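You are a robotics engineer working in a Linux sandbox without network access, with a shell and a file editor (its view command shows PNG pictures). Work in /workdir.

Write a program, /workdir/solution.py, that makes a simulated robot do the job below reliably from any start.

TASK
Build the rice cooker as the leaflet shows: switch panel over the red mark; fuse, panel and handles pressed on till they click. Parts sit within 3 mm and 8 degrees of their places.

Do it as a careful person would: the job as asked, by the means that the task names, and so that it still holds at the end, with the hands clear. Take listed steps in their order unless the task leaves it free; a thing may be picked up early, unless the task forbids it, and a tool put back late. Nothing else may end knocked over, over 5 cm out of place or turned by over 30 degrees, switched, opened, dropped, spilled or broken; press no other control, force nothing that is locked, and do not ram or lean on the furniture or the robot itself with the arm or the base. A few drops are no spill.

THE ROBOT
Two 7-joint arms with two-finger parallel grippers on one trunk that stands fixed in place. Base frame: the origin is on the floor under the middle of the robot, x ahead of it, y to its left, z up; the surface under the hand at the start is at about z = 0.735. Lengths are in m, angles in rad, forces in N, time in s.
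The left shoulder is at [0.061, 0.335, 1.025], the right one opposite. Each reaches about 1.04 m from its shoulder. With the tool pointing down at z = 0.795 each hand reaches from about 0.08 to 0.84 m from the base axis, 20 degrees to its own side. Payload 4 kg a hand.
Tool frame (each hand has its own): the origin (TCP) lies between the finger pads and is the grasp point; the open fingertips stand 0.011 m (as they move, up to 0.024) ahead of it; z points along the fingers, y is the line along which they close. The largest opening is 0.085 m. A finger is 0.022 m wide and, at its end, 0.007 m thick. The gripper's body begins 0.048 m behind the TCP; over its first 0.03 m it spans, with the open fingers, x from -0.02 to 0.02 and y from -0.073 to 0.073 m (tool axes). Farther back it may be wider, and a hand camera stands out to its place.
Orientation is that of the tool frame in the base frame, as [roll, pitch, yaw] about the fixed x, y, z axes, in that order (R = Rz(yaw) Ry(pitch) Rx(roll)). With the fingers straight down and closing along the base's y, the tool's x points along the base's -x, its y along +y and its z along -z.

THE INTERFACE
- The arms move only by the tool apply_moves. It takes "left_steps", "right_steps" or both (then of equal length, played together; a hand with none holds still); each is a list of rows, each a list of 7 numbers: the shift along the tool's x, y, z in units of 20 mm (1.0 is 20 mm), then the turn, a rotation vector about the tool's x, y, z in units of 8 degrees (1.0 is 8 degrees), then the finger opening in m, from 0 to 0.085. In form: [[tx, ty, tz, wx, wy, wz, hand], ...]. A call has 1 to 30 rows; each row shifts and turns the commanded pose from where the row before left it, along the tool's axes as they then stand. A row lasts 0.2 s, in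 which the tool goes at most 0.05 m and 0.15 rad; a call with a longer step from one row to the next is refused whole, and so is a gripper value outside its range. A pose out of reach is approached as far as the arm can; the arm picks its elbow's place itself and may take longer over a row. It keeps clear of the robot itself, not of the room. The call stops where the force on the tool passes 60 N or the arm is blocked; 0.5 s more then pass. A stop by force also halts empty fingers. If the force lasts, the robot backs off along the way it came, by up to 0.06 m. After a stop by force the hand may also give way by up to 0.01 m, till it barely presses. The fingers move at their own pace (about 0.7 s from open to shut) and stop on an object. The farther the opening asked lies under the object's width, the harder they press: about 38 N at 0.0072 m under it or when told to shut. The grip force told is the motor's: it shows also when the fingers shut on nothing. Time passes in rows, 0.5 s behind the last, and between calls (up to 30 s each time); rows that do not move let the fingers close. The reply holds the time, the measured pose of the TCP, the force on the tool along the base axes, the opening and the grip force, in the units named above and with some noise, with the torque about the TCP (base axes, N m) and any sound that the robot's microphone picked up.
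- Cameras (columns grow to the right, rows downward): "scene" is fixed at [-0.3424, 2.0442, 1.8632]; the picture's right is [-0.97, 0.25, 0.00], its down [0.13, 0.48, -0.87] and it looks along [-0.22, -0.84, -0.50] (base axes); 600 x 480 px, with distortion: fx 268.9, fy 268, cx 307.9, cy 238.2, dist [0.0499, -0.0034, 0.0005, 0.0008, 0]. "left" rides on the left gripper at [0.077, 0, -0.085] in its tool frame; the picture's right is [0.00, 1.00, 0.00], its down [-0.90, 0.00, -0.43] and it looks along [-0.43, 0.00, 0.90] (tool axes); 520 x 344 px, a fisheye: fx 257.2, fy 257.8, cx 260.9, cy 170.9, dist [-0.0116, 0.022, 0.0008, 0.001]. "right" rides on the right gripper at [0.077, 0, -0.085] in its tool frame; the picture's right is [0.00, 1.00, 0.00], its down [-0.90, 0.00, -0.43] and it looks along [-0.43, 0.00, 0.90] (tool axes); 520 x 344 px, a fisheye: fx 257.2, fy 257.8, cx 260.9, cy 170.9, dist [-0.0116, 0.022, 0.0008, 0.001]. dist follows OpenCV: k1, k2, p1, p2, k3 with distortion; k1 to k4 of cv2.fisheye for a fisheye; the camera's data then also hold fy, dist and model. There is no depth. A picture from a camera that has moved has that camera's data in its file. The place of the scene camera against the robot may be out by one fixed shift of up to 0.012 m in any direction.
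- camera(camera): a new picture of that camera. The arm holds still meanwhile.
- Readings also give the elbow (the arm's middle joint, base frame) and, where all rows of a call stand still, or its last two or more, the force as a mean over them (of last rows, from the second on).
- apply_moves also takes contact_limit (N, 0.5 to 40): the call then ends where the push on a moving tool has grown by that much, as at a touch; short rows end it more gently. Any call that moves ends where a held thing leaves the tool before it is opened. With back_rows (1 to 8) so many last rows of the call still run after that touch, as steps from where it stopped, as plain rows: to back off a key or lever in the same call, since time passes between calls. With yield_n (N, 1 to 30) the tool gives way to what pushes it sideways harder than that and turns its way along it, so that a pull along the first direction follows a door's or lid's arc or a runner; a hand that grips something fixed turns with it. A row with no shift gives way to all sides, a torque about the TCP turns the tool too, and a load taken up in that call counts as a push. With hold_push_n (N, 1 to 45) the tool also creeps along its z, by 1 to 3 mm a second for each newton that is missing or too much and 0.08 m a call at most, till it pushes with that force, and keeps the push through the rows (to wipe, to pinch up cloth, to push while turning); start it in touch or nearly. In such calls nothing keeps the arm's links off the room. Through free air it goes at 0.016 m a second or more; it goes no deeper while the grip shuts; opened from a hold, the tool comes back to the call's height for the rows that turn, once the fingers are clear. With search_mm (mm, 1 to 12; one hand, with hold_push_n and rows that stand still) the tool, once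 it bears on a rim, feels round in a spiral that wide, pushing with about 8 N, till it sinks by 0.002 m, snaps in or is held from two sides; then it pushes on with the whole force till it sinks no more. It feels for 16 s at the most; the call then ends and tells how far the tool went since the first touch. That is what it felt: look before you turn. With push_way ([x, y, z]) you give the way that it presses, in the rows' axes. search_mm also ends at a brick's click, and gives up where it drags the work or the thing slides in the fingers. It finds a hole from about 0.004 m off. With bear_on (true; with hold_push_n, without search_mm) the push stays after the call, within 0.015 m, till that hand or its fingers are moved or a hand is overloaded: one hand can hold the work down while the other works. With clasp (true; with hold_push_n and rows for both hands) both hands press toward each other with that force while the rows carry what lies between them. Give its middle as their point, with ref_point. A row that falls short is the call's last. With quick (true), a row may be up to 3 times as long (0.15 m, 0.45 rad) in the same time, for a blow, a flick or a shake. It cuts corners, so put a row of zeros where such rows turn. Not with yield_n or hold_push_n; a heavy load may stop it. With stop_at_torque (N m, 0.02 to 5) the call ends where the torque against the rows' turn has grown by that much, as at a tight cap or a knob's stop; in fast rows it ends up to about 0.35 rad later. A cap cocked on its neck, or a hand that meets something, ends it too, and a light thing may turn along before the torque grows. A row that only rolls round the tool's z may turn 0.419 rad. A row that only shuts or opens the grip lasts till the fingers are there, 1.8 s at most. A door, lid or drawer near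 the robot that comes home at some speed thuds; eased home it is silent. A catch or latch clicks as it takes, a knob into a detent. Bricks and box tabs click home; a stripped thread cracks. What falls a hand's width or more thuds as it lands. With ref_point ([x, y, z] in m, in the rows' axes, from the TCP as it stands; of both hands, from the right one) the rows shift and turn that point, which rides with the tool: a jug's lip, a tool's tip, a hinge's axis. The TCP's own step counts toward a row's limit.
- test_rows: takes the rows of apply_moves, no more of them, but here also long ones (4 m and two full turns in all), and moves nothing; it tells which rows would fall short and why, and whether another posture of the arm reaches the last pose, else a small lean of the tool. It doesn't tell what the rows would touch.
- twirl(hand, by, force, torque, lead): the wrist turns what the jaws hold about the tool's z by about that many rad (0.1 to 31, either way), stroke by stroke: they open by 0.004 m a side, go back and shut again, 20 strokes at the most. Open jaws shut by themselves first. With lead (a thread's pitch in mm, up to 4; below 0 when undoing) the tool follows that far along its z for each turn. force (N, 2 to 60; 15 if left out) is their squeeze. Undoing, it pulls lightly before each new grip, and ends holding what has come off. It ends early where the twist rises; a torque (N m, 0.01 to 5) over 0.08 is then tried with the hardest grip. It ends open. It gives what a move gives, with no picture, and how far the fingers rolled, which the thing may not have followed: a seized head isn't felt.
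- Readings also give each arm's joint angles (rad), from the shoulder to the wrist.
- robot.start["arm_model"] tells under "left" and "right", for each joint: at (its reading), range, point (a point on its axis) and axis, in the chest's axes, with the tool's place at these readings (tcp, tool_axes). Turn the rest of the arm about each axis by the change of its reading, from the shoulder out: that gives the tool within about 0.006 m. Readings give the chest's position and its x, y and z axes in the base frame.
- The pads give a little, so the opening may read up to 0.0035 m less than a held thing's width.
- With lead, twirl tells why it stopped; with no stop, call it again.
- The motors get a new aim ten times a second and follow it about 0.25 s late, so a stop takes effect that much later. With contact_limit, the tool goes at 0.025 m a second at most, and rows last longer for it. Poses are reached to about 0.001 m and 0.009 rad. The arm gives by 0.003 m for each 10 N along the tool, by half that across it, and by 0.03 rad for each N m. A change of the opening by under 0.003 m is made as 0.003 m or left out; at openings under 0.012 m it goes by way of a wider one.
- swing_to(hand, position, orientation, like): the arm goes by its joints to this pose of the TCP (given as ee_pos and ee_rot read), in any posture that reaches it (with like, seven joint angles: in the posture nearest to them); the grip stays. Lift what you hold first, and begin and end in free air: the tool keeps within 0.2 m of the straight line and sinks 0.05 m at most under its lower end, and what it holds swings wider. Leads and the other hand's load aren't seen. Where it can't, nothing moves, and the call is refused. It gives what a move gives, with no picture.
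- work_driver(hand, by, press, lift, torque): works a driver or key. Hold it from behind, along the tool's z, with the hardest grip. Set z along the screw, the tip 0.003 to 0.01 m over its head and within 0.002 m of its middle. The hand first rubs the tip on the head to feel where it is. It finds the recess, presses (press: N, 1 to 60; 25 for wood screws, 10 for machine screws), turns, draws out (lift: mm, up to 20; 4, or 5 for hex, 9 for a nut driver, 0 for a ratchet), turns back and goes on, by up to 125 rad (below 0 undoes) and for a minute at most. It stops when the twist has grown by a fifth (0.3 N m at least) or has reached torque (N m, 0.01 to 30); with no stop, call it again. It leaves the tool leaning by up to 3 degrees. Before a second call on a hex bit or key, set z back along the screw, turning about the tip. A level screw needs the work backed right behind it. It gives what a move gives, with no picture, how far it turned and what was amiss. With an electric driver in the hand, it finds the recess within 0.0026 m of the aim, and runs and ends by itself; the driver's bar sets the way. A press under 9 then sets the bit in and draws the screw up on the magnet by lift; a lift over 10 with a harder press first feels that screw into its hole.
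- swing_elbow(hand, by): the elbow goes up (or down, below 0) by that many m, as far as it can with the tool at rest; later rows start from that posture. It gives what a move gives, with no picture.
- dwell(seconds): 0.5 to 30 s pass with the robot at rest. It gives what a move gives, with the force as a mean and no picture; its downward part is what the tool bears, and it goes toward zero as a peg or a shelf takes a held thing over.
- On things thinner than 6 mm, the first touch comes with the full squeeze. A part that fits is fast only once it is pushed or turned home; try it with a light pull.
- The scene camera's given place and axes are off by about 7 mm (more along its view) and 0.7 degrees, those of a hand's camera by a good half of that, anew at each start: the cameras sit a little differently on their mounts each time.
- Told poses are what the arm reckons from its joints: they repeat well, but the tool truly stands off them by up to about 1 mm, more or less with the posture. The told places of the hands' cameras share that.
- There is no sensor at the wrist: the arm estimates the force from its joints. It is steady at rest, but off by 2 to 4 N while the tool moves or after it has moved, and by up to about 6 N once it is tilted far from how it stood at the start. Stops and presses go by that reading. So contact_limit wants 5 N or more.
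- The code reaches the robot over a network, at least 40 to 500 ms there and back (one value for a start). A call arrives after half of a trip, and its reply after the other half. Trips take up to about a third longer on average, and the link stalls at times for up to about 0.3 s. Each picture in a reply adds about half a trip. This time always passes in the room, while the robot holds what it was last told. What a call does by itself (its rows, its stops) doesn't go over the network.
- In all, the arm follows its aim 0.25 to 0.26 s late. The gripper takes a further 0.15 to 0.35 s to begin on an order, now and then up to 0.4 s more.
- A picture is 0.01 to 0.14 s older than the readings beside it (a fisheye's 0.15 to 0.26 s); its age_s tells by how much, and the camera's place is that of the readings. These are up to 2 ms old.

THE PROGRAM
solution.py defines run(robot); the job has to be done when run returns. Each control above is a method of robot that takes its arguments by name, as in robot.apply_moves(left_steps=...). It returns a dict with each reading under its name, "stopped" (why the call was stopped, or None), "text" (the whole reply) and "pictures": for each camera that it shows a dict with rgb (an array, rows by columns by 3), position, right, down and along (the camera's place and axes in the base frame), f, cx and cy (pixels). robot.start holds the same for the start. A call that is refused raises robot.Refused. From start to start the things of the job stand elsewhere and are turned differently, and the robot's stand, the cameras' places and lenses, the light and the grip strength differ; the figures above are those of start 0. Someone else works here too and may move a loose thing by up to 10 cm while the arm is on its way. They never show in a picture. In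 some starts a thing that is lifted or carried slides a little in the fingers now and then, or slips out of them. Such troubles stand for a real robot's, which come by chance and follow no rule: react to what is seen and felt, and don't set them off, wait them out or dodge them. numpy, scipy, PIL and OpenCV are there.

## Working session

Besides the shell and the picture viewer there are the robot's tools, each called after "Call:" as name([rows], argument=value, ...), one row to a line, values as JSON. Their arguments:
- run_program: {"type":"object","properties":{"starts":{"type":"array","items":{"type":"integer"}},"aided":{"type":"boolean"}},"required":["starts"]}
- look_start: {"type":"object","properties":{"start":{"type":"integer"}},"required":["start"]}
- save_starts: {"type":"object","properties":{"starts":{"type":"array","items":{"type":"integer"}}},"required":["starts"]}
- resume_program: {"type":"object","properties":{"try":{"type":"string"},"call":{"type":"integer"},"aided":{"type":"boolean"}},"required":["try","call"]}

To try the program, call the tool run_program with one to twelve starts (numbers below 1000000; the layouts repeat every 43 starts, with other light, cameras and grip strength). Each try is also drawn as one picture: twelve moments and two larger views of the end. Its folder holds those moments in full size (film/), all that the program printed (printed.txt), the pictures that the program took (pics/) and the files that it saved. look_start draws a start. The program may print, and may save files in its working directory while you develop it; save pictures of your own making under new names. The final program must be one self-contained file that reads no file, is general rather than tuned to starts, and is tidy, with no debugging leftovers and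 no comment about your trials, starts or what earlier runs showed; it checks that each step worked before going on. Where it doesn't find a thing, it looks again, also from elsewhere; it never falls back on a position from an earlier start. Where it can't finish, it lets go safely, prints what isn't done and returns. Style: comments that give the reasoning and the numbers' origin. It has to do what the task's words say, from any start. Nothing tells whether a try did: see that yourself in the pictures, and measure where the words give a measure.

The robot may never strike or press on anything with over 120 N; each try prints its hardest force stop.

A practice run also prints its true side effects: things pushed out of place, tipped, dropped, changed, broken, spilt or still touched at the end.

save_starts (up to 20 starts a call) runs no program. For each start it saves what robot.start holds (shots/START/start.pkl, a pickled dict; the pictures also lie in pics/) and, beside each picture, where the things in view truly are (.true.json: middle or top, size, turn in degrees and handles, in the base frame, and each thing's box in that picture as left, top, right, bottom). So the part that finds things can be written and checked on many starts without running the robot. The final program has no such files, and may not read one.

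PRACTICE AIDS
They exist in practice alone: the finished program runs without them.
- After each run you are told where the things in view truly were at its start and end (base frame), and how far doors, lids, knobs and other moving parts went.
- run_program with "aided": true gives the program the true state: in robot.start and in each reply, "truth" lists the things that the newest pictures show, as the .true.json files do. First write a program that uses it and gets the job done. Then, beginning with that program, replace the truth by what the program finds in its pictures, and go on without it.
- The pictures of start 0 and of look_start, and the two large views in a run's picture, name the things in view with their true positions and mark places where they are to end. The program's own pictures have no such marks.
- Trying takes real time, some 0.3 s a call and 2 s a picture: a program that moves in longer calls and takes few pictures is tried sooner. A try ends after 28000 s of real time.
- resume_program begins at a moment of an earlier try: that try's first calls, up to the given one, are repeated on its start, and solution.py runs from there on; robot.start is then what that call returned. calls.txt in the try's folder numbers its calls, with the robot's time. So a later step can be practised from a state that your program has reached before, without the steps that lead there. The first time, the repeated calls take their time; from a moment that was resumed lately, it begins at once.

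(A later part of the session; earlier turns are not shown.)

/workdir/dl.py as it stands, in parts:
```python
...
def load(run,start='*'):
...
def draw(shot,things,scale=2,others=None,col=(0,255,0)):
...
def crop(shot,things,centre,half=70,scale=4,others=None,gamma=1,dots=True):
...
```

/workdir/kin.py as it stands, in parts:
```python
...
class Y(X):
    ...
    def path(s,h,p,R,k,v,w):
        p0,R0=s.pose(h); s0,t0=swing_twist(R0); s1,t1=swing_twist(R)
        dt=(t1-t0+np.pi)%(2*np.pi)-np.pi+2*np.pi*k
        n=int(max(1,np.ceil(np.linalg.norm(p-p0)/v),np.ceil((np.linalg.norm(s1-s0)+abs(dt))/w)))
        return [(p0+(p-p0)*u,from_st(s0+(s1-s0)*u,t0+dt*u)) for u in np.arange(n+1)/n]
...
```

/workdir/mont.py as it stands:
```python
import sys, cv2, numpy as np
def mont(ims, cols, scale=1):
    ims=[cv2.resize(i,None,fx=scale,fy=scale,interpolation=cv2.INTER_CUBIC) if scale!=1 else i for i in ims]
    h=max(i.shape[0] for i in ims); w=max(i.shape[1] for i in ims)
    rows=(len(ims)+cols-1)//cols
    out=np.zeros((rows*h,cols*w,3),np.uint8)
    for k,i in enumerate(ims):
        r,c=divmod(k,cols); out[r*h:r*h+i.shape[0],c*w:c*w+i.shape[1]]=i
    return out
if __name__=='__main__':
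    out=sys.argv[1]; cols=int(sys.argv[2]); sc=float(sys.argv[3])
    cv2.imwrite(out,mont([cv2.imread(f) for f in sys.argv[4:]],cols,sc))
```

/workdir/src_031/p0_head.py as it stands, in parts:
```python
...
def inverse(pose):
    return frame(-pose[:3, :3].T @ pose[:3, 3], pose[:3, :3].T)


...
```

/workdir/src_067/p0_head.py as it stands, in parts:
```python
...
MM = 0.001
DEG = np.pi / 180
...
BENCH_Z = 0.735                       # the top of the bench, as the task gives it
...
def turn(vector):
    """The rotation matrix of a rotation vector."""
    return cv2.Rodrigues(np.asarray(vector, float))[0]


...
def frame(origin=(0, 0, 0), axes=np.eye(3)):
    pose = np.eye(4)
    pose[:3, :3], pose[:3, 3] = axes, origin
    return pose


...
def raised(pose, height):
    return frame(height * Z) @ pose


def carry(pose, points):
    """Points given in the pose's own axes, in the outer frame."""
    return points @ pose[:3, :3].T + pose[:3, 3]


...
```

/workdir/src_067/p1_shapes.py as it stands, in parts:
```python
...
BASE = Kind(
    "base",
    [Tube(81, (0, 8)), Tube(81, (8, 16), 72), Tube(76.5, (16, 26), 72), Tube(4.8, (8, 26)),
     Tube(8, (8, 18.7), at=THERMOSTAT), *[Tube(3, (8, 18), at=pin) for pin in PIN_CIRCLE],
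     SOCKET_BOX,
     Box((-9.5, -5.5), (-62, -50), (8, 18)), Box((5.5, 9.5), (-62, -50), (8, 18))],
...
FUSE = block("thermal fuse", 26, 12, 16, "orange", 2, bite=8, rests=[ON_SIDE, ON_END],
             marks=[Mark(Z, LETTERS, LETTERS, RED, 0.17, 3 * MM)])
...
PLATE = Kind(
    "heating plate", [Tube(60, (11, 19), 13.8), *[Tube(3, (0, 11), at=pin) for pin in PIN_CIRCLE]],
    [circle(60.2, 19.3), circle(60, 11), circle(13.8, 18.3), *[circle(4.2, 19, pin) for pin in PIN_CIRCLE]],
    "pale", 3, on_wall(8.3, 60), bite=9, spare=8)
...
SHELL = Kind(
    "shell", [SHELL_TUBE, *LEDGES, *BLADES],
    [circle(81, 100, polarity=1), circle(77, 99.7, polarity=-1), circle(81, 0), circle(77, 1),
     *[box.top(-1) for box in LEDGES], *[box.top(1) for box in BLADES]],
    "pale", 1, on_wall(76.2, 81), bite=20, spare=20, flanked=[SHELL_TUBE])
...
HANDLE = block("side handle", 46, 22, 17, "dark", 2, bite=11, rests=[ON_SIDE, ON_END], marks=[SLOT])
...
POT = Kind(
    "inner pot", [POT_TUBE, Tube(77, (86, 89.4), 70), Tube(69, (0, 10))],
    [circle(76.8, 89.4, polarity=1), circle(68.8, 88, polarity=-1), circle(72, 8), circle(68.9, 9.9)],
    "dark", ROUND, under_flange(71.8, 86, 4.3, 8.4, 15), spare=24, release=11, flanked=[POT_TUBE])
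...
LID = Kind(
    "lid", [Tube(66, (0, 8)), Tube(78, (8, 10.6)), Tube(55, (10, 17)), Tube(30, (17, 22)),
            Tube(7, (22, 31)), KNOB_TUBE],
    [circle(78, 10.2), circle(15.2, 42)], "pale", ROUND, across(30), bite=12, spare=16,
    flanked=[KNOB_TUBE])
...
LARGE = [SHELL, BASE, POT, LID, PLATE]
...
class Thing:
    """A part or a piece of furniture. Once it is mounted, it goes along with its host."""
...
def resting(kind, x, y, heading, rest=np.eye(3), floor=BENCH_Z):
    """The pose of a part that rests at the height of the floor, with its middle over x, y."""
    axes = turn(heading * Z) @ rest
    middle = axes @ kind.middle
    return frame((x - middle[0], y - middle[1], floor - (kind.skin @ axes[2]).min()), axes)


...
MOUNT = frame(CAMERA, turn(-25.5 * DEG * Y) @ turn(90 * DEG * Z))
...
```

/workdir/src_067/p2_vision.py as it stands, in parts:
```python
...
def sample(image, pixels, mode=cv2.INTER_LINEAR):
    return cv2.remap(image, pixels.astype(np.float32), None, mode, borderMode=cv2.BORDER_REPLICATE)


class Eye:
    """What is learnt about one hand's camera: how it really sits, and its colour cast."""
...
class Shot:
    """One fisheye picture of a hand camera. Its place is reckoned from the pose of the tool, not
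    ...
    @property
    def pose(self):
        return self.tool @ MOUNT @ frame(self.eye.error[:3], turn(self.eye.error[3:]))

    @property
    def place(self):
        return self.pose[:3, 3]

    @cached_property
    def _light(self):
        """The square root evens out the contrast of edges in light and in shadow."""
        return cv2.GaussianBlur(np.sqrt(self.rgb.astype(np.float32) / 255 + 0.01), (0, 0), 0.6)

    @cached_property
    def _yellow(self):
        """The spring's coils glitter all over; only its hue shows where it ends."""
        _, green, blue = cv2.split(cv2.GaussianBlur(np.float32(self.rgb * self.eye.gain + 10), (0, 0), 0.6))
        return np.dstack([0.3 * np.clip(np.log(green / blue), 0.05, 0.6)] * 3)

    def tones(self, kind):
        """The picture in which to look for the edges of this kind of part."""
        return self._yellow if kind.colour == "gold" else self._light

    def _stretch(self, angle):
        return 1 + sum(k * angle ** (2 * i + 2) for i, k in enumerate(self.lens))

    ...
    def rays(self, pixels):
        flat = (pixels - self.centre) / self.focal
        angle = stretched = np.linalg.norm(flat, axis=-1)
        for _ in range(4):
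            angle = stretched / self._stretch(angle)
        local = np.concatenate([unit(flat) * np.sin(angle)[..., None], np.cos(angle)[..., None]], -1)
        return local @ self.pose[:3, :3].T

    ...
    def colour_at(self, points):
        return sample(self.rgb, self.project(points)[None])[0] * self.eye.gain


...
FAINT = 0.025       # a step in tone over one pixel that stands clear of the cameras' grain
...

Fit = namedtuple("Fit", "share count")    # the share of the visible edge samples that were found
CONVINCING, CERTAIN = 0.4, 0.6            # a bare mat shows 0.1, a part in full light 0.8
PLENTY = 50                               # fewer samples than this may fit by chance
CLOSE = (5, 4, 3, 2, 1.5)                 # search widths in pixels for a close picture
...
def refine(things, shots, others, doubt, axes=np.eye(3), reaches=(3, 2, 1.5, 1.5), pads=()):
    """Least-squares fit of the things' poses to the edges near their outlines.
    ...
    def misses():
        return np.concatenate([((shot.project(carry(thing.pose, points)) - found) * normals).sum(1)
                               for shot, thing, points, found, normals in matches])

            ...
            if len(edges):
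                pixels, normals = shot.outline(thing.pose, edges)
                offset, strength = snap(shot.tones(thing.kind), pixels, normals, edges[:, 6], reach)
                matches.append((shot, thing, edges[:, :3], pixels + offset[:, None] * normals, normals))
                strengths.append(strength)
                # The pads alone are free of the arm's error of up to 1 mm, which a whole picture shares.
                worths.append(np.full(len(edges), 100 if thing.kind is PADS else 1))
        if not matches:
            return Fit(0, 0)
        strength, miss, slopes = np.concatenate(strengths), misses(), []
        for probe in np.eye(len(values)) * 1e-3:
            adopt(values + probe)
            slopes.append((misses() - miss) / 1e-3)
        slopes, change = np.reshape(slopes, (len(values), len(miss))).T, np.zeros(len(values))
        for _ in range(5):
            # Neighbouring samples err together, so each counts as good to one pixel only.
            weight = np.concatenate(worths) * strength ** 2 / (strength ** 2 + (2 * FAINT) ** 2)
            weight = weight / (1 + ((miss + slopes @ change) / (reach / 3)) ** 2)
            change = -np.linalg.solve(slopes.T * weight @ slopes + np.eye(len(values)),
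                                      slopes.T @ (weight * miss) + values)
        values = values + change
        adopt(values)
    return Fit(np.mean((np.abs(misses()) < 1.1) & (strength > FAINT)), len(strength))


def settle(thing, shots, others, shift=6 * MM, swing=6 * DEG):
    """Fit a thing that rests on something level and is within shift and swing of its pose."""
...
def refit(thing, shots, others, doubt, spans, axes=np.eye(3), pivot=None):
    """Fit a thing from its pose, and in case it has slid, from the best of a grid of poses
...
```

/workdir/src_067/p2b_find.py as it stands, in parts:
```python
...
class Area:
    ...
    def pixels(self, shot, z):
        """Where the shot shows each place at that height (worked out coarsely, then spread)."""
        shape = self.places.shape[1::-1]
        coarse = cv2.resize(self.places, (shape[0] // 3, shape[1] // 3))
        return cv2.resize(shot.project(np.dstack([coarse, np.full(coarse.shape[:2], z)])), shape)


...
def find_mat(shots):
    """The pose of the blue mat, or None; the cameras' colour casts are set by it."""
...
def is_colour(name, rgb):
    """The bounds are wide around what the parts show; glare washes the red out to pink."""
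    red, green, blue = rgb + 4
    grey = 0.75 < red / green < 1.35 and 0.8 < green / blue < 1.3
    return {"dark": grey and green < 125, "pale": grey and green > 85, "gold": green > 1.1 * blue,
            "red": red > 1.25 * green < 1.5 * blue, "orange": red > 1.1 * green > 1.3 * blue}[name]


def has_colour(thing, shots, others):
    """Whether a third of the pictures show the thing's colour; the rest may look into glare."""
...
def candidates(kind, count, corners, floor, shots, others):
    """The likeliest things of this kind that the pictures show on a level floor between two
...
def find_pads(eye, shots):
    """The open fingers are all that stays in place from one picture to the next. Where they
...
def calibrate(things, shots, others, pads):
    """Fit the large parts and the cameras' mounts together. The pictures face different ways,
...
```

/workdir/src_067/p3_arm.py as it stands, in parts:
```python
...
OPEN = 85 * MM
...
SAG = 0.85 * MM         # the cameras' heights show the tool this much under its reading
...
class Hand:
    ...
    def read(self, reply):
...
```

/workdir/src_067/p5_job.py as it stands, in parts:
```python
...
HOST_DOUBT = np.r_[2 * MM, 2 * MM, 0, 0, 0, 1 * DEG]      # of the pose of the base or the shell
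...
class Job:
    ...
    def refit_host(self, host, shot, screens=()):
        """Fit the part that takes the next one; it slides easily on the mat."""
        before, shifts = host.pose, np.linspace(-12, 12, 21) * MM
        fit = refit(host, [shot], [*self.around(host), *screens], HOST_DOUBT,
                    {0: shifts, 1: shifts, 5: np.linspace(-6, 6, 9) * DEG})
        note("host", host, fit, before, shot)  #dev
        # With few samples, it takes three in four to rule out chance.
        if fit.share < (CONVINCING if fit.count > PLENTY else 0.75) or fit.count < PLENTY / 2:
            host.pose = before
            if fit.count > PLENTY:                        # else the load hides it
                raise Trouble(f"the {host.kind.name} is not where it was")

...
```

```bash
cd /workdir; python - <<'E'
import glob,cv2,os
from mont import mont
d='/workdir/runs/071_start686/pics/'
fs=sorted([f for f in glob.glob(d+'*.png')],key=lambda f:int(os.path.basename(f).split('_')[0]))
names=[os.path.basename(f)[:-4] for f in fs]
# a new look-over begins with a left and a right picture in a row
idx=[i for i in range(3,len(names)-1) if names[i].endswith('left') and int(names[i+1].split('_')[0])==int(names[i].split('_')[0])+1]
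print([(names[i-1],names[i]) for i in idx])
ims=[]
for i in idx[:4]:
  for n in names[i-2:i]:
    im=cv2.imread(d+n+'.png'); cv2.putText(im,n,(5,16),0,.6,(255,0,255),2); ims.append(im)
cv2.imwrite('v/a.png',mont(ims,2))
E
```

```text
[('058_right', '060_left'), ('303_right', '305_left'), ('353_right', '355_left'), ('405_right', '407_left'), ('594_right', '596_left'), ('695_right', '704_left'), ('764_right', '773_left'), ('835_right', '844_left')]
```

View /workdir/v/a.png

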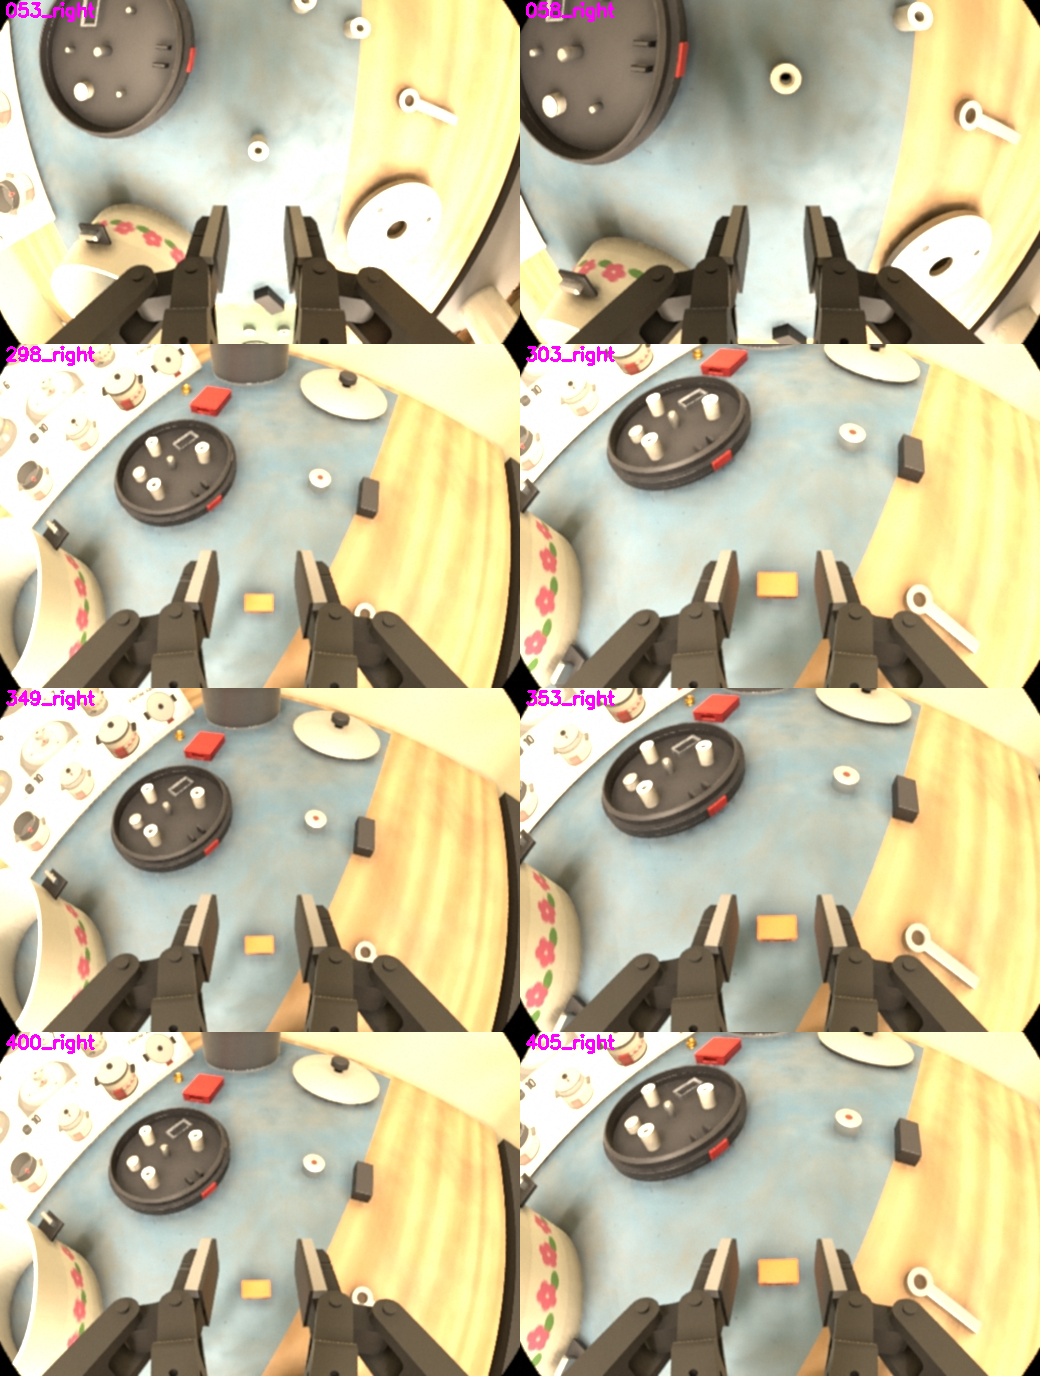

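```bash
cd /workdir; cat src/p2b_find.py | sed -n 1,110p; cat lib.py; python - <<'E'
import glob,cv2,os,numpy as np
out=[]
for d in sorted(glob.glob('/workdir/runs/0*_start*')):
    st=d.split('start')[-1]
    for side in ('left','right'):
        fs=sorted(glob.glob(d+f'/pics/*_{side}.png'))[:12]
        if len(fs)<4: continue
        v=[(cv2.imread(f)[20:200,80:440].max(2)>=254).mean() for f in fs]
        out.append((round(float(np.mean(v)),2),st,side,os.path.basename(d)[:3]))
best={}
for v,st,side,r in out: best[st,side]=(v,r)
L=sorted(((v,k,r) for k,(v,r) in best.items()),reverse=True)
print(len(L)); print(L[:14])
E
```

```text
# ---------------------------------------------------------------- finding things

class Area:
    """A grid of level places, for pictures redrawn as if from straight above."""

    def __init__(self, low, high, cell):
        self.cell = cell
        self.places = np.stack(np.meshgrid(*map(np.arange, low, high, (cell, cell))), -1)

    def pixels(self, shot, z):
        """Where the shot shows each place at that height (worked out coarsely, then spread)."""
        shape = self.places.shape[1::-1]
        coarse = cv2.resize(self.places, (shape[0] // 3, shape[1] // 3))
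        return cv2.resize(shot.project(np.dstack([coarse, np.full(coarse.shape[:2], z)])), shape)


MAT_COLOUR = np.array([98, 122, 140])         # every camera's colours are scaled to show it so


def find_mat(shots):
    """The pose of the blue mat, or None; the cameras' colour casts are set by it."""
    area = Area((0.1, -0.9), (1.1, 0.7), 5 * MM)
    votes, colours = np.zeros(area.places.shape[:2], np.float32), {shot.eye: [] for shot in shots}
    for shot in shots:
        pixels = area.pixels(shot, BENCH_Z)
        rgb = sample(cv2.GaussianBlur(shot.rgb, (0, 0), 1), pixels)
        red, green, blue = np.moveaxis(np.log(rgb + 4.0), -1, 0)
        seen = (sample(shot.open_view([]), pixels) > 0.5) & (rgb[..., 1] > 70)
        if not seen.any():
            return None
        # Whatever the cast, the mat is the bluest large thing; wood is 0.6 less blue in the log.
        blueness = blue - red - np.percentile((blue - red)[seen], 95)
        mat = seen & (blueness > -0.13)
        votes += mat.astype(float) - (seen & (blueness < -0.5))
        colours[shot.eye].append(rgb[mat])
    for eye, seen in colours.items():
        eye.gain = MAT_COLOUR / np.median(np.vstack(seen), axis=0)
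    best, pose = 0.25, None                   # a quarter of the mat must have been seen
    offsets = np.stack(np.meshgrid(*[np.arange(-80, 81) * area.cell] * 2), -1)
    for heading in np.arange(-20, 21) * DEG:
        inside = np.all(np.abs(offsets @ turn(heading * Z)[:2, :2]) < MAT_HALF, axis=-1)
        score = cv2.filter2D(votes, -1, np.float32(inside / inside.sum()), borderType=cv2.BORDER_CONSTANT)
        if score.max() > best:
            place = area.places[np.unravel_index(score.argmax(), score.shape)]
            best, pose = score.max(), frame((*place, BENCH_Z), turn(heading * Z))
    return pose


def is_colour(name, rgb):
    """The bounds are wide around what the parts show; glare washes the red out to pink."""
    red, green, blue = rgb + 4
    grey = 0.75 < red / green < 1.35 and 0.8 < green / blue < 1.3
    return {"dark": grey and green < 125, "pale": grey and green > 85, "gold": green > 1.1 * blue,
            "red": red > 1.25 * green < 1.5 * blue, "orange": red > 1.1 * green > 1.3 * blue}[name]


def has_colour(thing, shots, others):
    """Whether a third of the pictures show the thing's colour; the rest may look into glare."""
    points, votes = carry(thing.pose, thing.kind.core), []
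    for shot in shots:
        shown = shot.shows(points, others)
        if shown.mean() > 0.3:
            votes.append(is_colour(thing.kind.colour, np.median(shot.colour_at(points[shown]), axis=0)))
    return 3 * sum(votes) >= max(len(votes), 1)


def only_look_alike(thing, shots, others):
    """The plate's empty bore has the outline of a sensor in its seat, and so has a sensor that
    is upside down; but neither has the red dot, which fills 0.35 of the area looked at."""
    points = carry(thing.pose, DOT_AREA)
    return thing.kind is SENSOR and not any(
        np.mean([is_colour("red", rgb) for rgb in shot.colour_at(points)]) > 0.15
        for shot in shots if shot.shows(points, others).all())


def on_its_pin(spring, shot):
    """The coils never give a clean outline, not even of a spring that sits askew. But only in
    one that is upright does the whole top of the pin show, 2 mm under its own."""
    pin = Thing(PIN_TOP, frame(spring.middle - SPRING.middle))
    return settle(pin, [shot], [], 2.4 * MM).share > 0.75


def borne_out(thing, fit, shots, others):
    """A fair fit needs the right colour as well. A good one does not: glare can bleach a part."""
    return fit.share > CERTAIN or fit.share > CONVINCING and has_colour(thing, shots, others)


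def edge_field(kind, area, shots, masks, z):
    """The edges that lie at this height, as vectors of twice their direction, so that light
    and dark sides count alike. Edges at other heights do not line up between the pictures."""
    total, weight = 0, 0.7
    for shot, mask in zip(shots, masks):
        pixels = area.pixels(shot, z)
        tones = sample(shot.tones(kind), pixels)
        dx, dy = (cv2.Sobel(tones, -1, 1 - i, i, scale=1 / 8) for i in range(2))
        doubled = dx * dx - dy * dy, 2 * dx * dy
        field = np.dstack([cv2.transform(part, np.ones((1, 3))) for part in doubled])
        field /= (cv2.magnitude(*cv2.split(field)) + FAINT ** 2)[..., None]
        # A picture counts less from 0.3 m on, where its pixels grow larger than the grid's.
        square = ((area.places - shot.place[:2]) ** 2).sum(-1) + (shot.place[2] - z) ** 2
        seen = np.float32(sample(mask, pixels) * np.minimum(1, 0.3 ** 2 / square))[..., None]
        total, weight = total + field * seen, weight + seen
    return cv2.GaussianBlur(total / weight, (0, 0), 0.8)


def likely_places(kind, rest, area, floor, shots, masks):
    """Scores and poses in the area at which the part's upper outline matches the edges best."""
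    model, above = Thing(kind, resting(kind, 0, 0, 0, rest, floor)), np.array([0, 0, 100.0])
import os
for _p in ['p0_head','p1_shapes','p2_vision','p2b_find','p3_arm','p4_plan','p5_job']:
    _f=f'/workdir/src/{_p}.py'
    if os.path.exists(_f): exec(compile(open(_f).read(),_f,'exec'))
612
[(0.29, ('686', 'right'), '071'), (0.27, ('613', 'left'), '068'), (0.16, ('671', 'left'), '070'), (0.15, ('282', 'left'), '045'), (0.13, ('60', 'left'), '023'), (0.13, ('175', 'right'), '032'), (0.11, ('641', 'right'), '068'), (0.1, ('669', 'left'), '070'), (0.1, ('391', 'left'), '057'), (0.1, ('176', 'left'), '031'), (0.09, ('86', 'right'), '024'), (0.08, ('325', 'left'), '051'), (0.08, ('140', 'left'), '026'), (0.07, ('376', 'left'), '057')]
```

```bash
cd /workdir; cat runs/071_start686/pics/303_right.json; grep -n "^MOUNT\b\|^MOUNT =\|^SAG" src/*.py; sed -n '/^def calibrate/,/^def /p;/^def find_pads/,/^def /p' src/p2b_find.py; grep -n "^FUSE\|^SHELL\b\|^SHELL =" -A9 src/p1_shapes.py | head -70; sed -n '/    def look(self/,/    def /p' src/p3_arm.py; sed -n '/^def only_look_alike/,$p' src/p2b_find.py | grep -n "has_colour\|is_colour"; grep -n "has_colour\|is_colour\|\.count" src/p5_job.py
```

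```text
{"position": [0.4562, 0.0334, 0.9151], "right": [-0.8594, -0.5112, -0.0033], "down": [-0.4431, 0.7482, -0.4938], "along": [0.255, -0.4229, -0.8696], "f": 257.2, "cx": 260.9, "cy": 170.9, "fy": 257.8, "dist": [-0.0116, 0.022, 0.0008, 0.001], "model": "fisheye", "age_s": 0.183}src/p1_shapes.py:351:MOUNT = frame(CAMERA, turn(-25.5 * DEG * Y) @ turn(90 * DEG * Z))
src/p3_arm.py:11:SAG = 0.85 * MM         # the cameras' heights show the tool this much under its reading
def find_pads(eye, shots):
    """The open fingers are all that stays in place from one picture to the next. Where they
    show tells roughly how the camera is shifted. Returns the picture of them alone."""
    own = [shot for shot in shots if shot.eye is eye]
    blend = np.mean([shot.rgb for shot in own], axis=0)
    shot = Shot({**own[0].picture, "rgb": blend}, eye, np.eye(4), None)
    pads, axes = Thing(PADS, shot.tool), MOUNT[:3, :3]
    across, along = np.arange(-12, 12.1, 0.75) * MM, np.arange(-16, 17, 2) * MM
    sweep(pads, [shot], [], {0: across, 1: across, 2: along}, axes)
    eye.error = eye.error + np.r_[(shot.tool - pads.pose)[:3, 3] @ axes, 0, 0, 0]
    return shot


def calibrate(things, shots, others, pads):
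def calibrate(things, shots, others, pads):
    """Fit the large parts and the cameras' mounts together. The pictures face different ways,
    so a mount's error cannot hide in the parts' places; the pads tell its shift from its turn."""
    for reaches in ((5, 4, 3), (3, 2, 1.5, 1.5)):
        for thing in things:
            find_heading(thing, shots, [other for other in things + others if other is not thing])
        refine(things, shots, others, ON_BENCH, reaches=reaches, pads=pads)


def mark_pixels(mark, pose, shot, others):
226:FUSE = block("thermal fuse", 26, 12, 16, "orange", 2, bite=8, rests=[ON_SIDE, ON_END],
227-             marks=[Mark(Z, LETTERS, LETTERS, RED, 0.17, 3 * MM)])
228-LEVER_FACES = [[circle(11, z), line((-4.5, -12, z), (-4.5, -67, z)), line((-4.5, -67, z), (4.5, -67, z)),
229-                line((4.5, -67, z), (4.5, -12, z))] for z in (0, 8)]
230-LEVER = Kind(
231-    "switch arm", [Tube(11, (0, 8), 5.5), Box((-4.5, 4.5), (-67, -9), (0, 8))],
232-    [*LEVER_FACES[1], circle(6.3, 8, polarity=-1)], "pale", 1,
233-    [pinch(0, -28, 0, 9), pinch(0, -42, 0, 9, 1), pinch(0, -55, 0, 9, 2), Pinch(4 * MM * Z, Z, 8 * MM, 0),
234-     *[pinch(0, 0, angle, 22, 2.5) for angle in (0, 15, -15)]], bite=6, sole=LEVER_FACES[0])
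235-ON_EDGE = ON_END @ turn(5.6 * DEG * Z)        # the switch arm on the rim of its hub and the tip of its bar
--
255:SHELL = Kind(
256-    "shell", [SHELL_TUBE, *LEDGES, *BLADES],
257-    [circle(81, 100, polarity=1), circle(77, 99.7, polarity=-1), circle(81, 0), circle(77, 1),
258-     *[box.top(-1) for box in LEDGES], *[box.top(1) for box in BLADES]],
259-    "pale", 1, on_wall(76.2, 81), bite=20, spare=20, flanked=[SHELL_TUBE])
260-LAMPS = Mark(-Y, patch((-12, -10, 10, 12), [-8], (46, 48)), patch((-19, -2, 2, 19), [-8], (46, 48)),
261-             GREEN, 0.4, 8 * MM)
262-# Seen at a slant, the slot's lit wall is as bright as the face; only a strip of it is dark.
263-SLOT = Mark(-Z, patch((-19, -17, 17, 19), [0], [0]), patch((-7, -3, 3, 7), [0], [0]),
264-            RED, 0.24, 8 * MM, 0, np.arange(-3, 4) * MM)
    def look(self, reply=None):
        picture = (reply or self.robot.camera(camera=self.side))["pictures"][self.side]
        self.shot = Shot(picture, self.eye, raised(self.pose, -SAG), self.opening)
        return self.shot

    def imagine(self, tool):
6:        np.mean([is_colour("red", rgb) for rgb in shot.colour_at(points)]) > 0.15
19:    return fit.share > CERTAIN or fit.share > CONVINCING and has_colour(thing, shots, others)
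85:        yield from itertools.islice((thing for thing in things if has_colour(thing, shots, others)
229:                          and has_colour(thing, shots, others)
247:                seen.append(f"{thing.kind.name.split()[-1]} {fit.share:.2f}/{fit.count}")  #dev
248:                if fit.count > 30 and fit.share < CONVINCING / 2:
319:        if fit.count < PLENTY / 2:                        # a neighbour hides it
332:        if fit.share < (CONVINCING if fit.count > PLENTY else 0.75) or fit.count < PLENTY / 2:
334:            if fit.count > PLENTY:                        # else the load hides it
355:        if fit.share < CONVINCING or fit.count < PLENTY / 2:
357:            if fit.count >= PLENTY / 2:                   # else the fingers hide it
```

```bash
cd /workdir; sed -n '/^def fit_found/,/^def /p' src/p2b_find.py src/p5_job.py; sed -n '/    def still_there/,/    def /p' src/p5_job.py; grep -n "^HOST_DOUBT\|^ON_BENCH" src/*.py; cat > t130.py <<'E'
from dl import *
import json,os
D='/workdir/runs/071_start686/pics/'
eye=Eye()
def S(n,opening=OPEN):
    j=json.load(open(D+n+'.json')); j['rgb']=cv2.imread(D+n+'.png')[...,::-1].copy()
    R=Rotation.from_matrix(np.array([j['right'],j['down'],j['along']]).T).as_matrix()
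    tool=raised(frame(j['position'],R)@inverse(MOUNT),-SAG)
    return Shot(j,eye,tool,opening)
names=sorted([os.path.basename(f)[:-4] for f in glob.glob(D+'*_right.png')],key=lambda n:int(n.split('_')[0]))
shots=[S(n) for n in names[:9]]
print(names[:9])
find_mat(shots); print('gain',eye.gain)
pads=[find_pads(eye,shots)]
def T(k,x,y,yaw): return Thing(k,frame((x,y,BENCH_Z),turn(yaw*DEG*Z)))
things=[]
for kind in LARGE: things+=candidates(kind,1,[np.array([.25,-.55]),np.array([.9,.3])],BENCH_Z,shots,things)
calibrate(things,shots,[],pads); print(eye.error, [(t.kind.name,t.middle) for t in things])
pickle.dump((eye.error,eye.gain),open('eye686.pkl','wb'))
E
python t130.py
```

```text
def fit_found(thing, shots, others, dropped):
    """Fit a candidate, and return the share of its edges that show. A dropped one may have come
    to lean on something; the smallest parts are too stubby for that."""
    shots = nearest(shots, thing, 5)
    if thing.kind in LARGE:
        find_heading(thing, shots, others)
    level, level_pose = settle(thing, shots, others, 5 * MM, 12 * DEG), thing.pose
    if dropped and thing.kind.reach > 20 * MM:
        reaches = [reach for reach in (16, 12, 8, 6, 4, 3, 2) if reach < thing.kind.reach / (3 * MM)]
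        refine([thing], shots, others, [thing.kind.reach / 4] * 3 + [20 * DEG] * 3, reaches=reaches)
        if thing.kind in LARGE:
            find_heading(thing, shots, others)
        aslant = refine([thing], shots, others, [3 * MM] * 3 + [5 * DEG] * 3)
        # So free a fit finds some edges anywhere, so it has to be far better, and above the bench.
        if (aslant.share > max(level.share, CERTAIN) + 0.1 and aslant.count > PLENTY
                and carry(thing.pose, thing.kind.skin)[:, 2].min() > BENCH_Z - 3 * MM):
            return aslant.share
    thing.pose = level_pose
    return level.share * min(level.count / (2.5 * PLENTY), 1)     # one picture alone may deceive


ON_BENCH = np.array([4 * MM, 4 * MM, 0, 0, 0, 5 * DEG])       # the doubt of a candidate's pose


def find_pads(eye, shots):
    def still_there(self, thing, shots):
        """What is built so far stays in the model. Its outermost part tells where it stands."""
        shots, others = nearest(shots, thing, 5), self.around(thing)
        if not (thing.host or any(other.host is thing for other in others)):
            fit = settle(thing, shots, others, 3 * MM, 3 * DEG)
            print("   still", thing.kind.name, np.round(fit, 2))  #dev
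            return fit.share > CERTAIN
        if thing.kind is (SHELL if any(shell.host for shell in self.all(SHELL)) else BASE):
            before, swings = thing.pose, np.arange(-18, 19, 3) * DEG
            # A knock shifts it by a little; someone else may move it by up to 100 mm.
            for shifts in (np.linspace(-36, 36, 41) * MM, np.linspace(-108, 108, 81) * MM):
                fit = refit(thing, shots, others, HOST_DOUBT, {0: shifts, 1: shifts, 5: swings})
                if fit.share > CONVINCING:
                    break
            note("still", thing, fit, before, shots[0])  #dev
            if thing.host:                                # it has taken the base along
                after, thing.pose = thing.pose, before
                thing.host.pose = after @ inverse(before) @ thing.host.pose
        return True

    def landings(self, kind, shots):
src/p2b_find.py:243:ON_BENCH = np.array([4 * MM, 4 * MM, 0, 0, 0, 5 * DEG])       # the doubt of a candidate's pose
src/p5_job.py:45:HOST_DOUBT = np.r_[2 * MM, 2 * MM, 0, 0, 0, 1 * DEG]      # of the pose of the base or the shell
['000_right', '008_right', '010_right', '013_right', '015_right', '044_right', '049_right', '053_right', '058_right']
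gain [0.4083 0.4959 0.614 ]
[ 0.0014 -0.0024  0.0049 -0.0102  0.0069 -0.002 ] [('shell', array([ 0.6151, -0.1191,  0.785 ])), ('base', array([0.665, 0.099, 0.748])), ('inner pot', array([ 0.7137, -0.3605,  0.7797])), ('lid', array([ 0.5273, -0.3729,  0.756 ])), ('heating plate', array([0.3694, 0.094 , 0.7445]))]
```

```bash
cd /workdir; cat > t130.py <<'E'
from dl import *
import json,os
D='/workdir/runs/071_start686/pics/'
eye=Eye()
def S(n,opening=OPEN):
    j=json.load(open(D+n+'.json')); j['rgb']=cv2.imread(D+n+'.png')[...,::-1].copy()
    R=Rotation.from_matrix(np.array([j['right'],j['down'],j['along']]).T).as_matrix()
    tool=raised(frame(j['position'],R)@inverse(MOUNT),-SAG)
    return Shot(j,eye,tool,opening)
names=sorted([os.path.basename(f)[:-4] for f in glob.glob(D+'*_right.png')],key=lambda n:int(n.split('_')[0]))
shots=[S(n) for n in names[:5]+['061_right']+[n for n in names if 62<int(n.split('_')[0])<75]]
find_mat(shots); print('gain',eye.gain)
pads=[find_pads(eye,shots)]
def T(k,x,y,yaw): return Thing(k,frame((x,y,BENCH_Z),turn(yaw*DEG*Z)))
things=[T(BASE,.655,-.088,-102),T(POT,.715,-.36,0),T(LID,.528,-.374,0),T(PLATE,.366,.095,107)]
calibrate(things,shots,[],pads); print(eye.error, [(t.kind.name,t.middle) for t in things])
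ims=[]
for n in ['303_right','353_right','405_right']:
    s=S(n,.04)
    p=s.rays(np.array([[257.,238]]))[0]; c=s.place+p*(BENCH_Z+.012-s.place[2])/p[2]
    best=[]
    for rest in FUSE.rests:
      for yaw in range(0,180,10):
        f=Thing(FUSE,resting(FUSE,*c[:2],yaw*DEG,rest)); fit=settle(f,[s],[],8*MM,8*DEG); best.append((fit.share,fit.count,f))
    best.sort(key=lambda b:-b[0]); f=best[0][2]
    print(n,[(round(b[0],2),b[1],np.round(b[2].pose[2,:3])) for b in best[::5]],f.middle)
    pts=carry(f.pose,FUSE.core); print(' colour',np.median(s.colour_at(pts),axis=0),np.median(s.colour_at(pts),axis=0)/eye.gain,has_colour(f,[s],[]))
    ims.append(crop(s,[f],f.middle,40,5))
for n in ['695_right','764_right','835_right','904_right']:
    s=S(n,.044)
    sh=Thing(SHELL,frame((.656,-.0885,BENCH_Z+.016),turn(-100*DEG*Z)))
    h=Thing(HANDLE,np.eye(4))
    fit=refine([sh],[s],[],HOST_DOUBT,reaches=CLOSE); print(n,fit,sh.pose[:3,3])
    ims.append(cv2.resize(draw(s,[sh]),(600,400)))
cv2.imwrite('v/a.png',np.vstack([np.hstack(ims[:3]),np.hstack(ims[3:5]),np.hstack(ims[5:7])]))
E
python t130.py
```

```text
gain [0.4224 0.5105 0.6278]
[ 0.0015 -0.0025  0.0046 -0.0102  0.0056 -0.0028] [('base', array([ 0.6558, -0.0895,  0.748 ])), ('inner pot', array([ 0.7138, -0.3605,  0.7797])), ('lid', array([ 0.5277, -0.3727,  0.756 ])), ('heating plate', array([0.3698, 0.0939, 0.7445]))]
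303_right [(np.float64(0.58), 60, array([0., 1., 0.])), (np.float64(0.52), 60, array([0., 0., 1.])), (np.float64(0.42), 55, array([-1.,  0.,  0.])), (np.float64(0.4), 60, array([0., 0., 1.])), (np.float64(0.36), 72, array([0., 0., 1.])), (np.float64(0.33), 55, array([0., 1., 0.])), (np.float64(0.31), 72, array([0., 1., 0.])), (np.float64(0.29), 72, array([0., 1., 0.])), (np.float64(0.26), 72, array([0., 1., 0.])), (np.float64(0.24), 55, array([-1.,  0.,  0.])), (np.float64(0.19), 53, array([0., 0., 1.]))] [ 0.4798 -0.0053  0.741 ]
 colour [107.7155 117.9163  75.0224] [255.  231.  119.5] False
353_right [(np.float64(0.62), 60, array([0., 1., 0.])), (np.float64(0.49), 55, array([0., 1., 0.])), (np.float64(0.45), 60, array([0., 0., 1.])), (np.float64(0.4), 55, array([0., 1., 0.])), (np.float64(0.36), 72, array([-1.,  0.,  0.])), (np.float64(0.34), 53, array([-1.,  0.,  0.])), (np.float64(0.32), 53, array([-1.,  0.,  0.])), (np.float64(0.29), 72, array([0., 0., 1.])), (np.float64(0.28), 72, array([0., 1., 0.])), (np.float64(0.26), 72, array([0., 0., 1.])), (np.float64(0.25), 53, array([0., 0., 1.]))] [ 0.4805 -0.0051  0.741 ]
 colour [107.7155 109.2385  68.4305] [255. 214. 109.] False
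405_right [(np.float64(0.75), 60, array([0., 1., 0.])), (np.float64(0.52), 60, array([0., 1., 0.])), (np.float64(0.42), 55, array([-1.,  0.,  0.])), (np.float64(0.37), 60, array([0., 0., 1.])), (np.float64(0.36), 53, array([-1.,  0.,  0.])), (np.float64(0.33), 72, array([0., 0., 1.])), (np.float64(0.32), 72, array([0., 0., 1.])), (np.float64(0.29), 72, array([0., 1., 0.])), (np.float64(0.28), 72, array([-1.,  0.,  0.])), (np.float64(0.25), 72, array([0., 0., 1.])), (np.float64(0.24), 72, array([-1.,  0.,  0.]))] [ 0.48   -0.0045  0.741 ]
 colour [107.7155 110.7699  69.3722] [255.  217.  110.5] False
695_right Fit(share=np.float64(0.474025974025974), count=154) [ 0.6581 -0.0872  0.751 ]
764_right Fit(share=np.float64(0.3924050632911392), count=158) [ 0.6584 -0.0874  0.751 ]
835_right Fit(share=np.float64(0.487012987012987), count=154) [ 0.6584 -0.0874  0.751 ]
904_right Fit(share=np.float64(0.5064935064935064), count=154) [ 0.6583 -0.0874  0.751 ]
```

View /workdir/v/a.png

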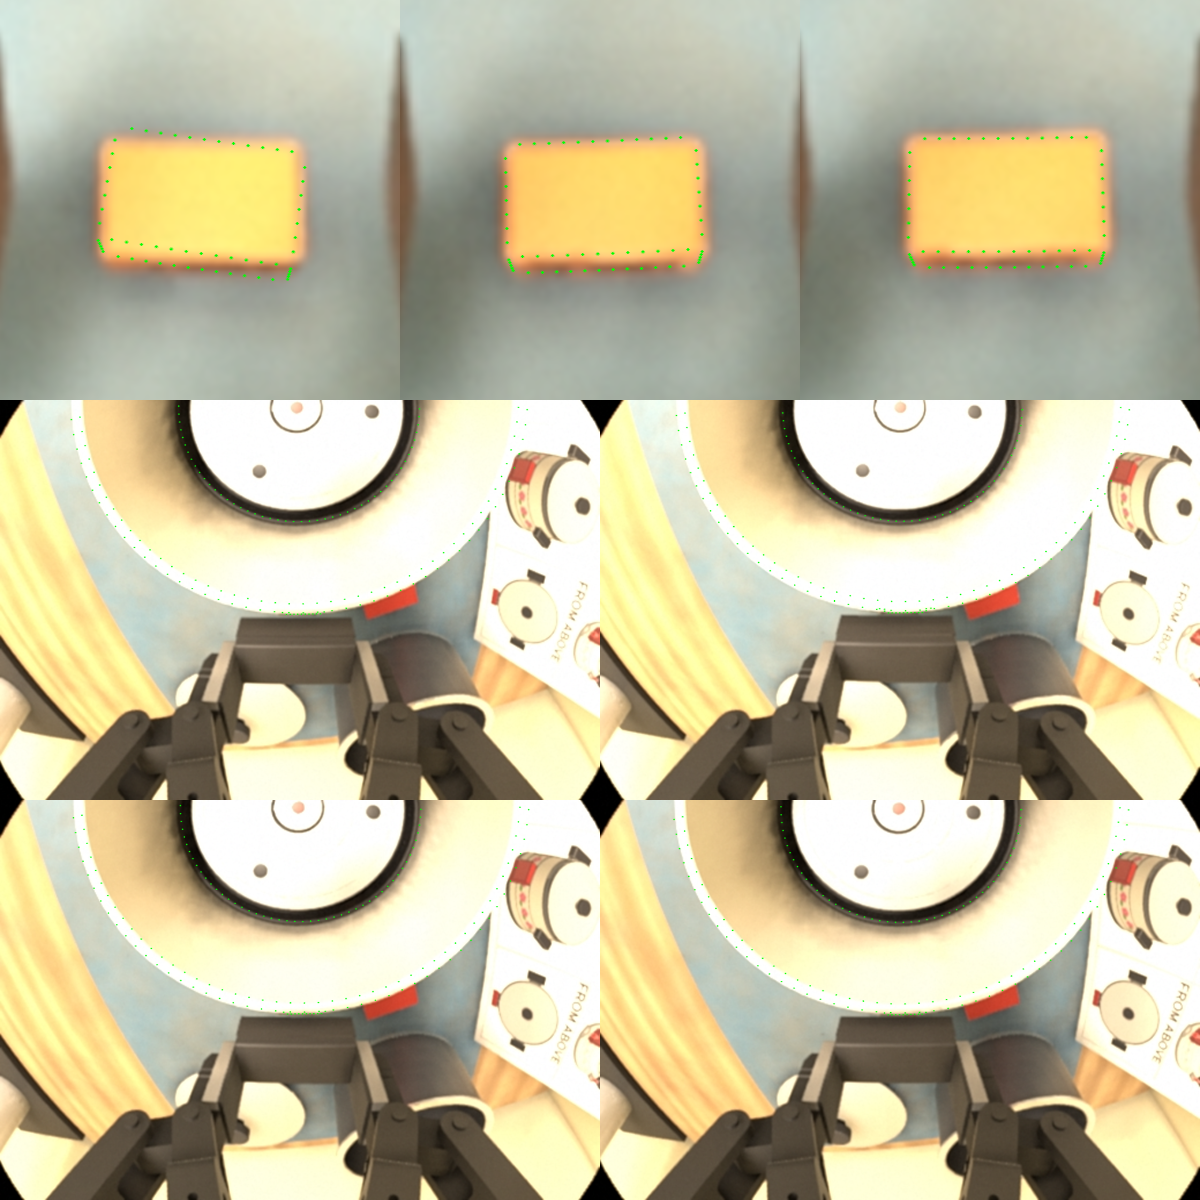

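```bash
cd /workdir; python - <<'E'
def sub(f,a,b):
    s=open(f).read(); assert s.count(a)==1,(f,a,s.count(a)); open(f,'w').write(s.replace(a,b))
v='src/p2_vision.py'
sub(v,'''    def tones(self, kind):''','''    @cached_property
    def _darkest(self):
        """The lowest value of any colour within two pixels."""
        return cv2.erode(self.rgb.min(-1), np.ones((5, 5), np.uint8))

    def bleached(self, pixels):
        """Whether these pixels lie in near white; from 230 up, no step in tone can exceed FAINT."""
        return sample(self._darkest, pixels[None])[0] > 230

    def tones(self, kind):''')
sub(v,'''Fit = namedtuple("Fit", "share count")    # the share of the visible edge samples that were found
''','''# Of the visible edge samples: the share that was found, their number, and the share in near white.
Fit = namedtuple("Fit", "share count bleached")
''')
sub(v,'''            return Fit(0, 0)
''','''            return Fit(0, 0, 0)
''')
sub(v,'''    return Fit(np.mean((np.abs(misses()) < 1.1) & (strength > FAINT)), len(strength))
''','''    bleached = np.concatenate([shot.bleached(found) for shot, _, _, found, _ in matches])
    return Fit(np.mean((np.abs(misses()) < 1.1) & (strength > FAINT)), len(strength), bleached.mean())
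''')
f='src/p2b_find.py'
sub(f,'''            votes.append(is_colour(thing.kind.colour, np.median(shot.colour_at(points[shown]), axis=0)))
''','''            rgb = np.median(shot.colour_at(points[shown]), axis=0)
            # Red at the camera's limit is in truth brighter: overexposed orange shows as yellow.
            boosts = (1, 1.5) if thing.kind.colour == "orange" and rgb[0] > 250 * shot.eye.gain[0] else (1,)
            votes.append(any(is_colour(thing.kind.colour, rgb * (boost, 1, 1)) for boost in boosts))
''')
j='src/p5_job.py'
sub(j,'''        # With few samples, it takes three in four to rule out chance.
        if fit.share < (CONVINCING if fit.count > PLENTY else 0.75) or fit.count < PLENTY / 2:
''','''        share = fit.share / max(1 - fit.bleached, 0.7)    # up to 0.3 may be lost to overexposure
        # With few samples, it takes three in four to rule out chance.
        if share < (CONVINCING if fit.count > PLENTY else 0.75) or fit.count < PLENTY / 2:
''')
E
cat >> t130.py <<'E'
print('--- host test')
shifts=np.linspace(-12,12,21)*MM
for n in ['695_right','764_right','835_right','904_right']:
    s=S(n,.044)
    base=T(BASE,.6565,-.088,-102)
    res=[]
    for dx,dy in [(0,0),(25,0),(-25,0),(0,25),(0,-25),(40,40),(-40,40),(40,-40),(-40,-40),(80,0),(-80,0),(0,60)]:
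        sh=Thing(SHELL,frame((.6565+dx*MM,-.088+dy*MM,BENCH_Z+.016),turn(-100*DEG*Z)))
        fit=refit(sh,[s],[base] if dx==dy==0 else [],HOST_DOUBT,{0:shifts,1:shifts,5:np.linspace(-6,6,9)*DEG})
        res.append(f"{fit.share:.2f}>{fit.share/max(1-fit.bleached,.7):.2f}(b{fit.bleached:.2f})")
    print(n,*res)
E
python t130.py | grep -v "^[0-9]*_right \[("; grep -n "seat=\|Step(SHELL" src/*.py | head
```

```text
gain [0.4224 0.5105 0.6278]
[ 0.0015 -0.0025  0.0046 -0.0102  0.0056 -0.0028] [('base', array([ 0.6558, -0.0895,  0.748 ])), ('inner pot', array([ 0.7138, -0.3605,  0.7797])), ('lid', array([ 0.5277, -0.3727,  0.756 ])), ('heating plate', array([0.3698, 0.0939, 0.7445]))]
 colour [107.7155 117.9163  75.0224] [255.  231.  119.5] True
 colour [107.7155 109.2385  68.4305] [255. 214. 109.] True
 colour [107.7155 110.7699  69.3722] [255.  217.  110.5] True
695_right Fit(share=np.float64(0.474025974025974), count=154, bleached=np.float64(0.2532467532467532)) [ 0.6581 -0.0872  0.751 ]
764_right Fit(share=np.float64(0.3924050632911392), count=158, bleached=np.float64(0.26582278481012656)) [ 0.6584 -0.0874  0.751 ]
835_right Fit(share=np.float64(0.487012987012987), count=154, bleached=np.float64(0.22727272727272727)) [ 0.6584 -0.0874  0.751 ]
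904_right Fit(share=np.float64(0.5064935064935064), count=154, bleached=np.float64(0.16233766233766234)) [ 0.6583 -0.0874  0.751 ]
--- host test
695_right 0.35>0.49(b0.49) 0.09>0.13(b0.30) 0.17>0.23(b0.27) 0.03>0.05(b0.58) 0.12>0.13(b0.11) 0.12>0.16(b0.49) 0.04>0.05(b0.20) 0.05>0.07(b0.43) 0.07>0.09(b0.25) 0.03>0.05(b0.56) 0.05>0.07(b0.30) 0.06>0.08(b0.75)
764_right 0.33>0.47(b0.49) 0.10>0.14(b0.32) 0.13>0.18(b0.29) 0.03>0.05(b0.65) 0.12>0.15(b0.23) 0.08>0.11(b0.58) 0.04>0.05(b0.21) 0.06>0.09(b0.47) 0.04>0.06(b0.28) 0.04>0.06(b0.58) 0.06>0.08(b0.29) 0.07>0.09(b0.74)
835_right 0.32>0.46(b0.43) 0.10>0.13(b0.26) 0.14>0.17(b0.21) 0.03>0.05(b0.35) 0.12>0.14(b0.10) 0.09>0.13(b0.37) 0.05>0.07(b0.20) 0.06>0.08(b0.31) 0.07>0.08(b0.19) 0.05>0.08(b0.47) 0.11>0.14(b0.25) 0.04>0.06(b0.76)
904_right 0.42>0.56(b0.25) 0.10>0.12(b0.15) 0.09>0.09(b0.07) 0.04>0.04(b0.12) 0.11>0.12(b0.08) 0.12>0.17(b0.30) 0.04>0.05(b0.18) 0.06>0.08(b0.17) 0.06>0.06(b0.05) 0.04>0.06(b0.38) 0.09>0.12(b0.21) 0.04>0.06(b0.70)
src/p5_job.py:23:    SHELL_STEP := Step(SHELL, BASE, z=16, hover=40),
```

```bash
cd /workdir; sed -i 's|Whether these pixels lie in near white; from 230 up, no step in tone can exceed FAINT.|Whether these pixels lie in near white: between 230 and 255, a step hardly reaches FAINT.|' src/p2_vision.py; sh final.sh; diff final_068.py solution.py; awk 'length>110' solution.py | wc -l; md5sum solution.py; cp solution.py final_072.py
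```

```text
536a537,545
>     @cached_property
>     def _darkest(self):
>         """The lowest value of any colour within two pixels."""
>         return cv2.erode(self.rgb.min(-1), np.ones((5, 5), np.uint8))
> 
>     def bleached(self, pixels):
>         """Whether these pixels lie in near white: between 230 and 255, a step hardly reaches FAINT."""
>         return sample(self._darkest, pixels[None])[0] > 230
> 
608c617,618
< Fit = namedtuple("Fit", "share count")    # the share of the visible edge samples that were found
---
> # Of the visible edge samples: the share that was found, their number, and the share in near white.
> Fit = namedtuple("Fit", "share count bleached")
705c715
<             return Fit(0, 0)
---
>             return Fit(0, 0, 0)
719c729,730
<     return Fit(np.mean((np.abs(misses()) < 1.1) & (strength > FAINT)), len(strength))
---
>     bleached = np.concatenate([shot.bleached(found) for shot, _, _, found, _ in matches])
>     return Fit(np.mean((np.abs(misses()) < 1.1) & (strength > FAINT)), len(strength), bleached.mean())
809c820,823
<             votes.append(is_colour(thing.kind.colour, np.median(shot.colour_at(points[shown]), axis=0)))
---
>             rgb = np.median(shot.colour_at(points[shown]), axis=0)
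>             # Red at the camera's limit is in truth brighter: overexposed orange shows as yellow.
>             boosts = (1, 1.5) if thing.kind.colour == "orange" and rgb[0] > 250 * shot.eye.gain[0] else (1,)
>             votes.append(any(is_colour(thing.kind.colour, rgb * (boost, 1, 1)) for boost in boosts))
2059a2074
>         share = fit.share / max(1 - fit.bleached, 0.7)    # up to 0.3 may be lost to overexposure
2061c2076
<         if fit.share < (CONVINCING if fit.count > PLENTY else 0.75) or fit.count < PLENTY / 2:
---
>         if share < (CONVINCING if fit.count > PLENTY else 0.75) or fit.count < PLENTY / 2:
0
b42616c44710b722dce3edb9781e65fd  solution.py
```

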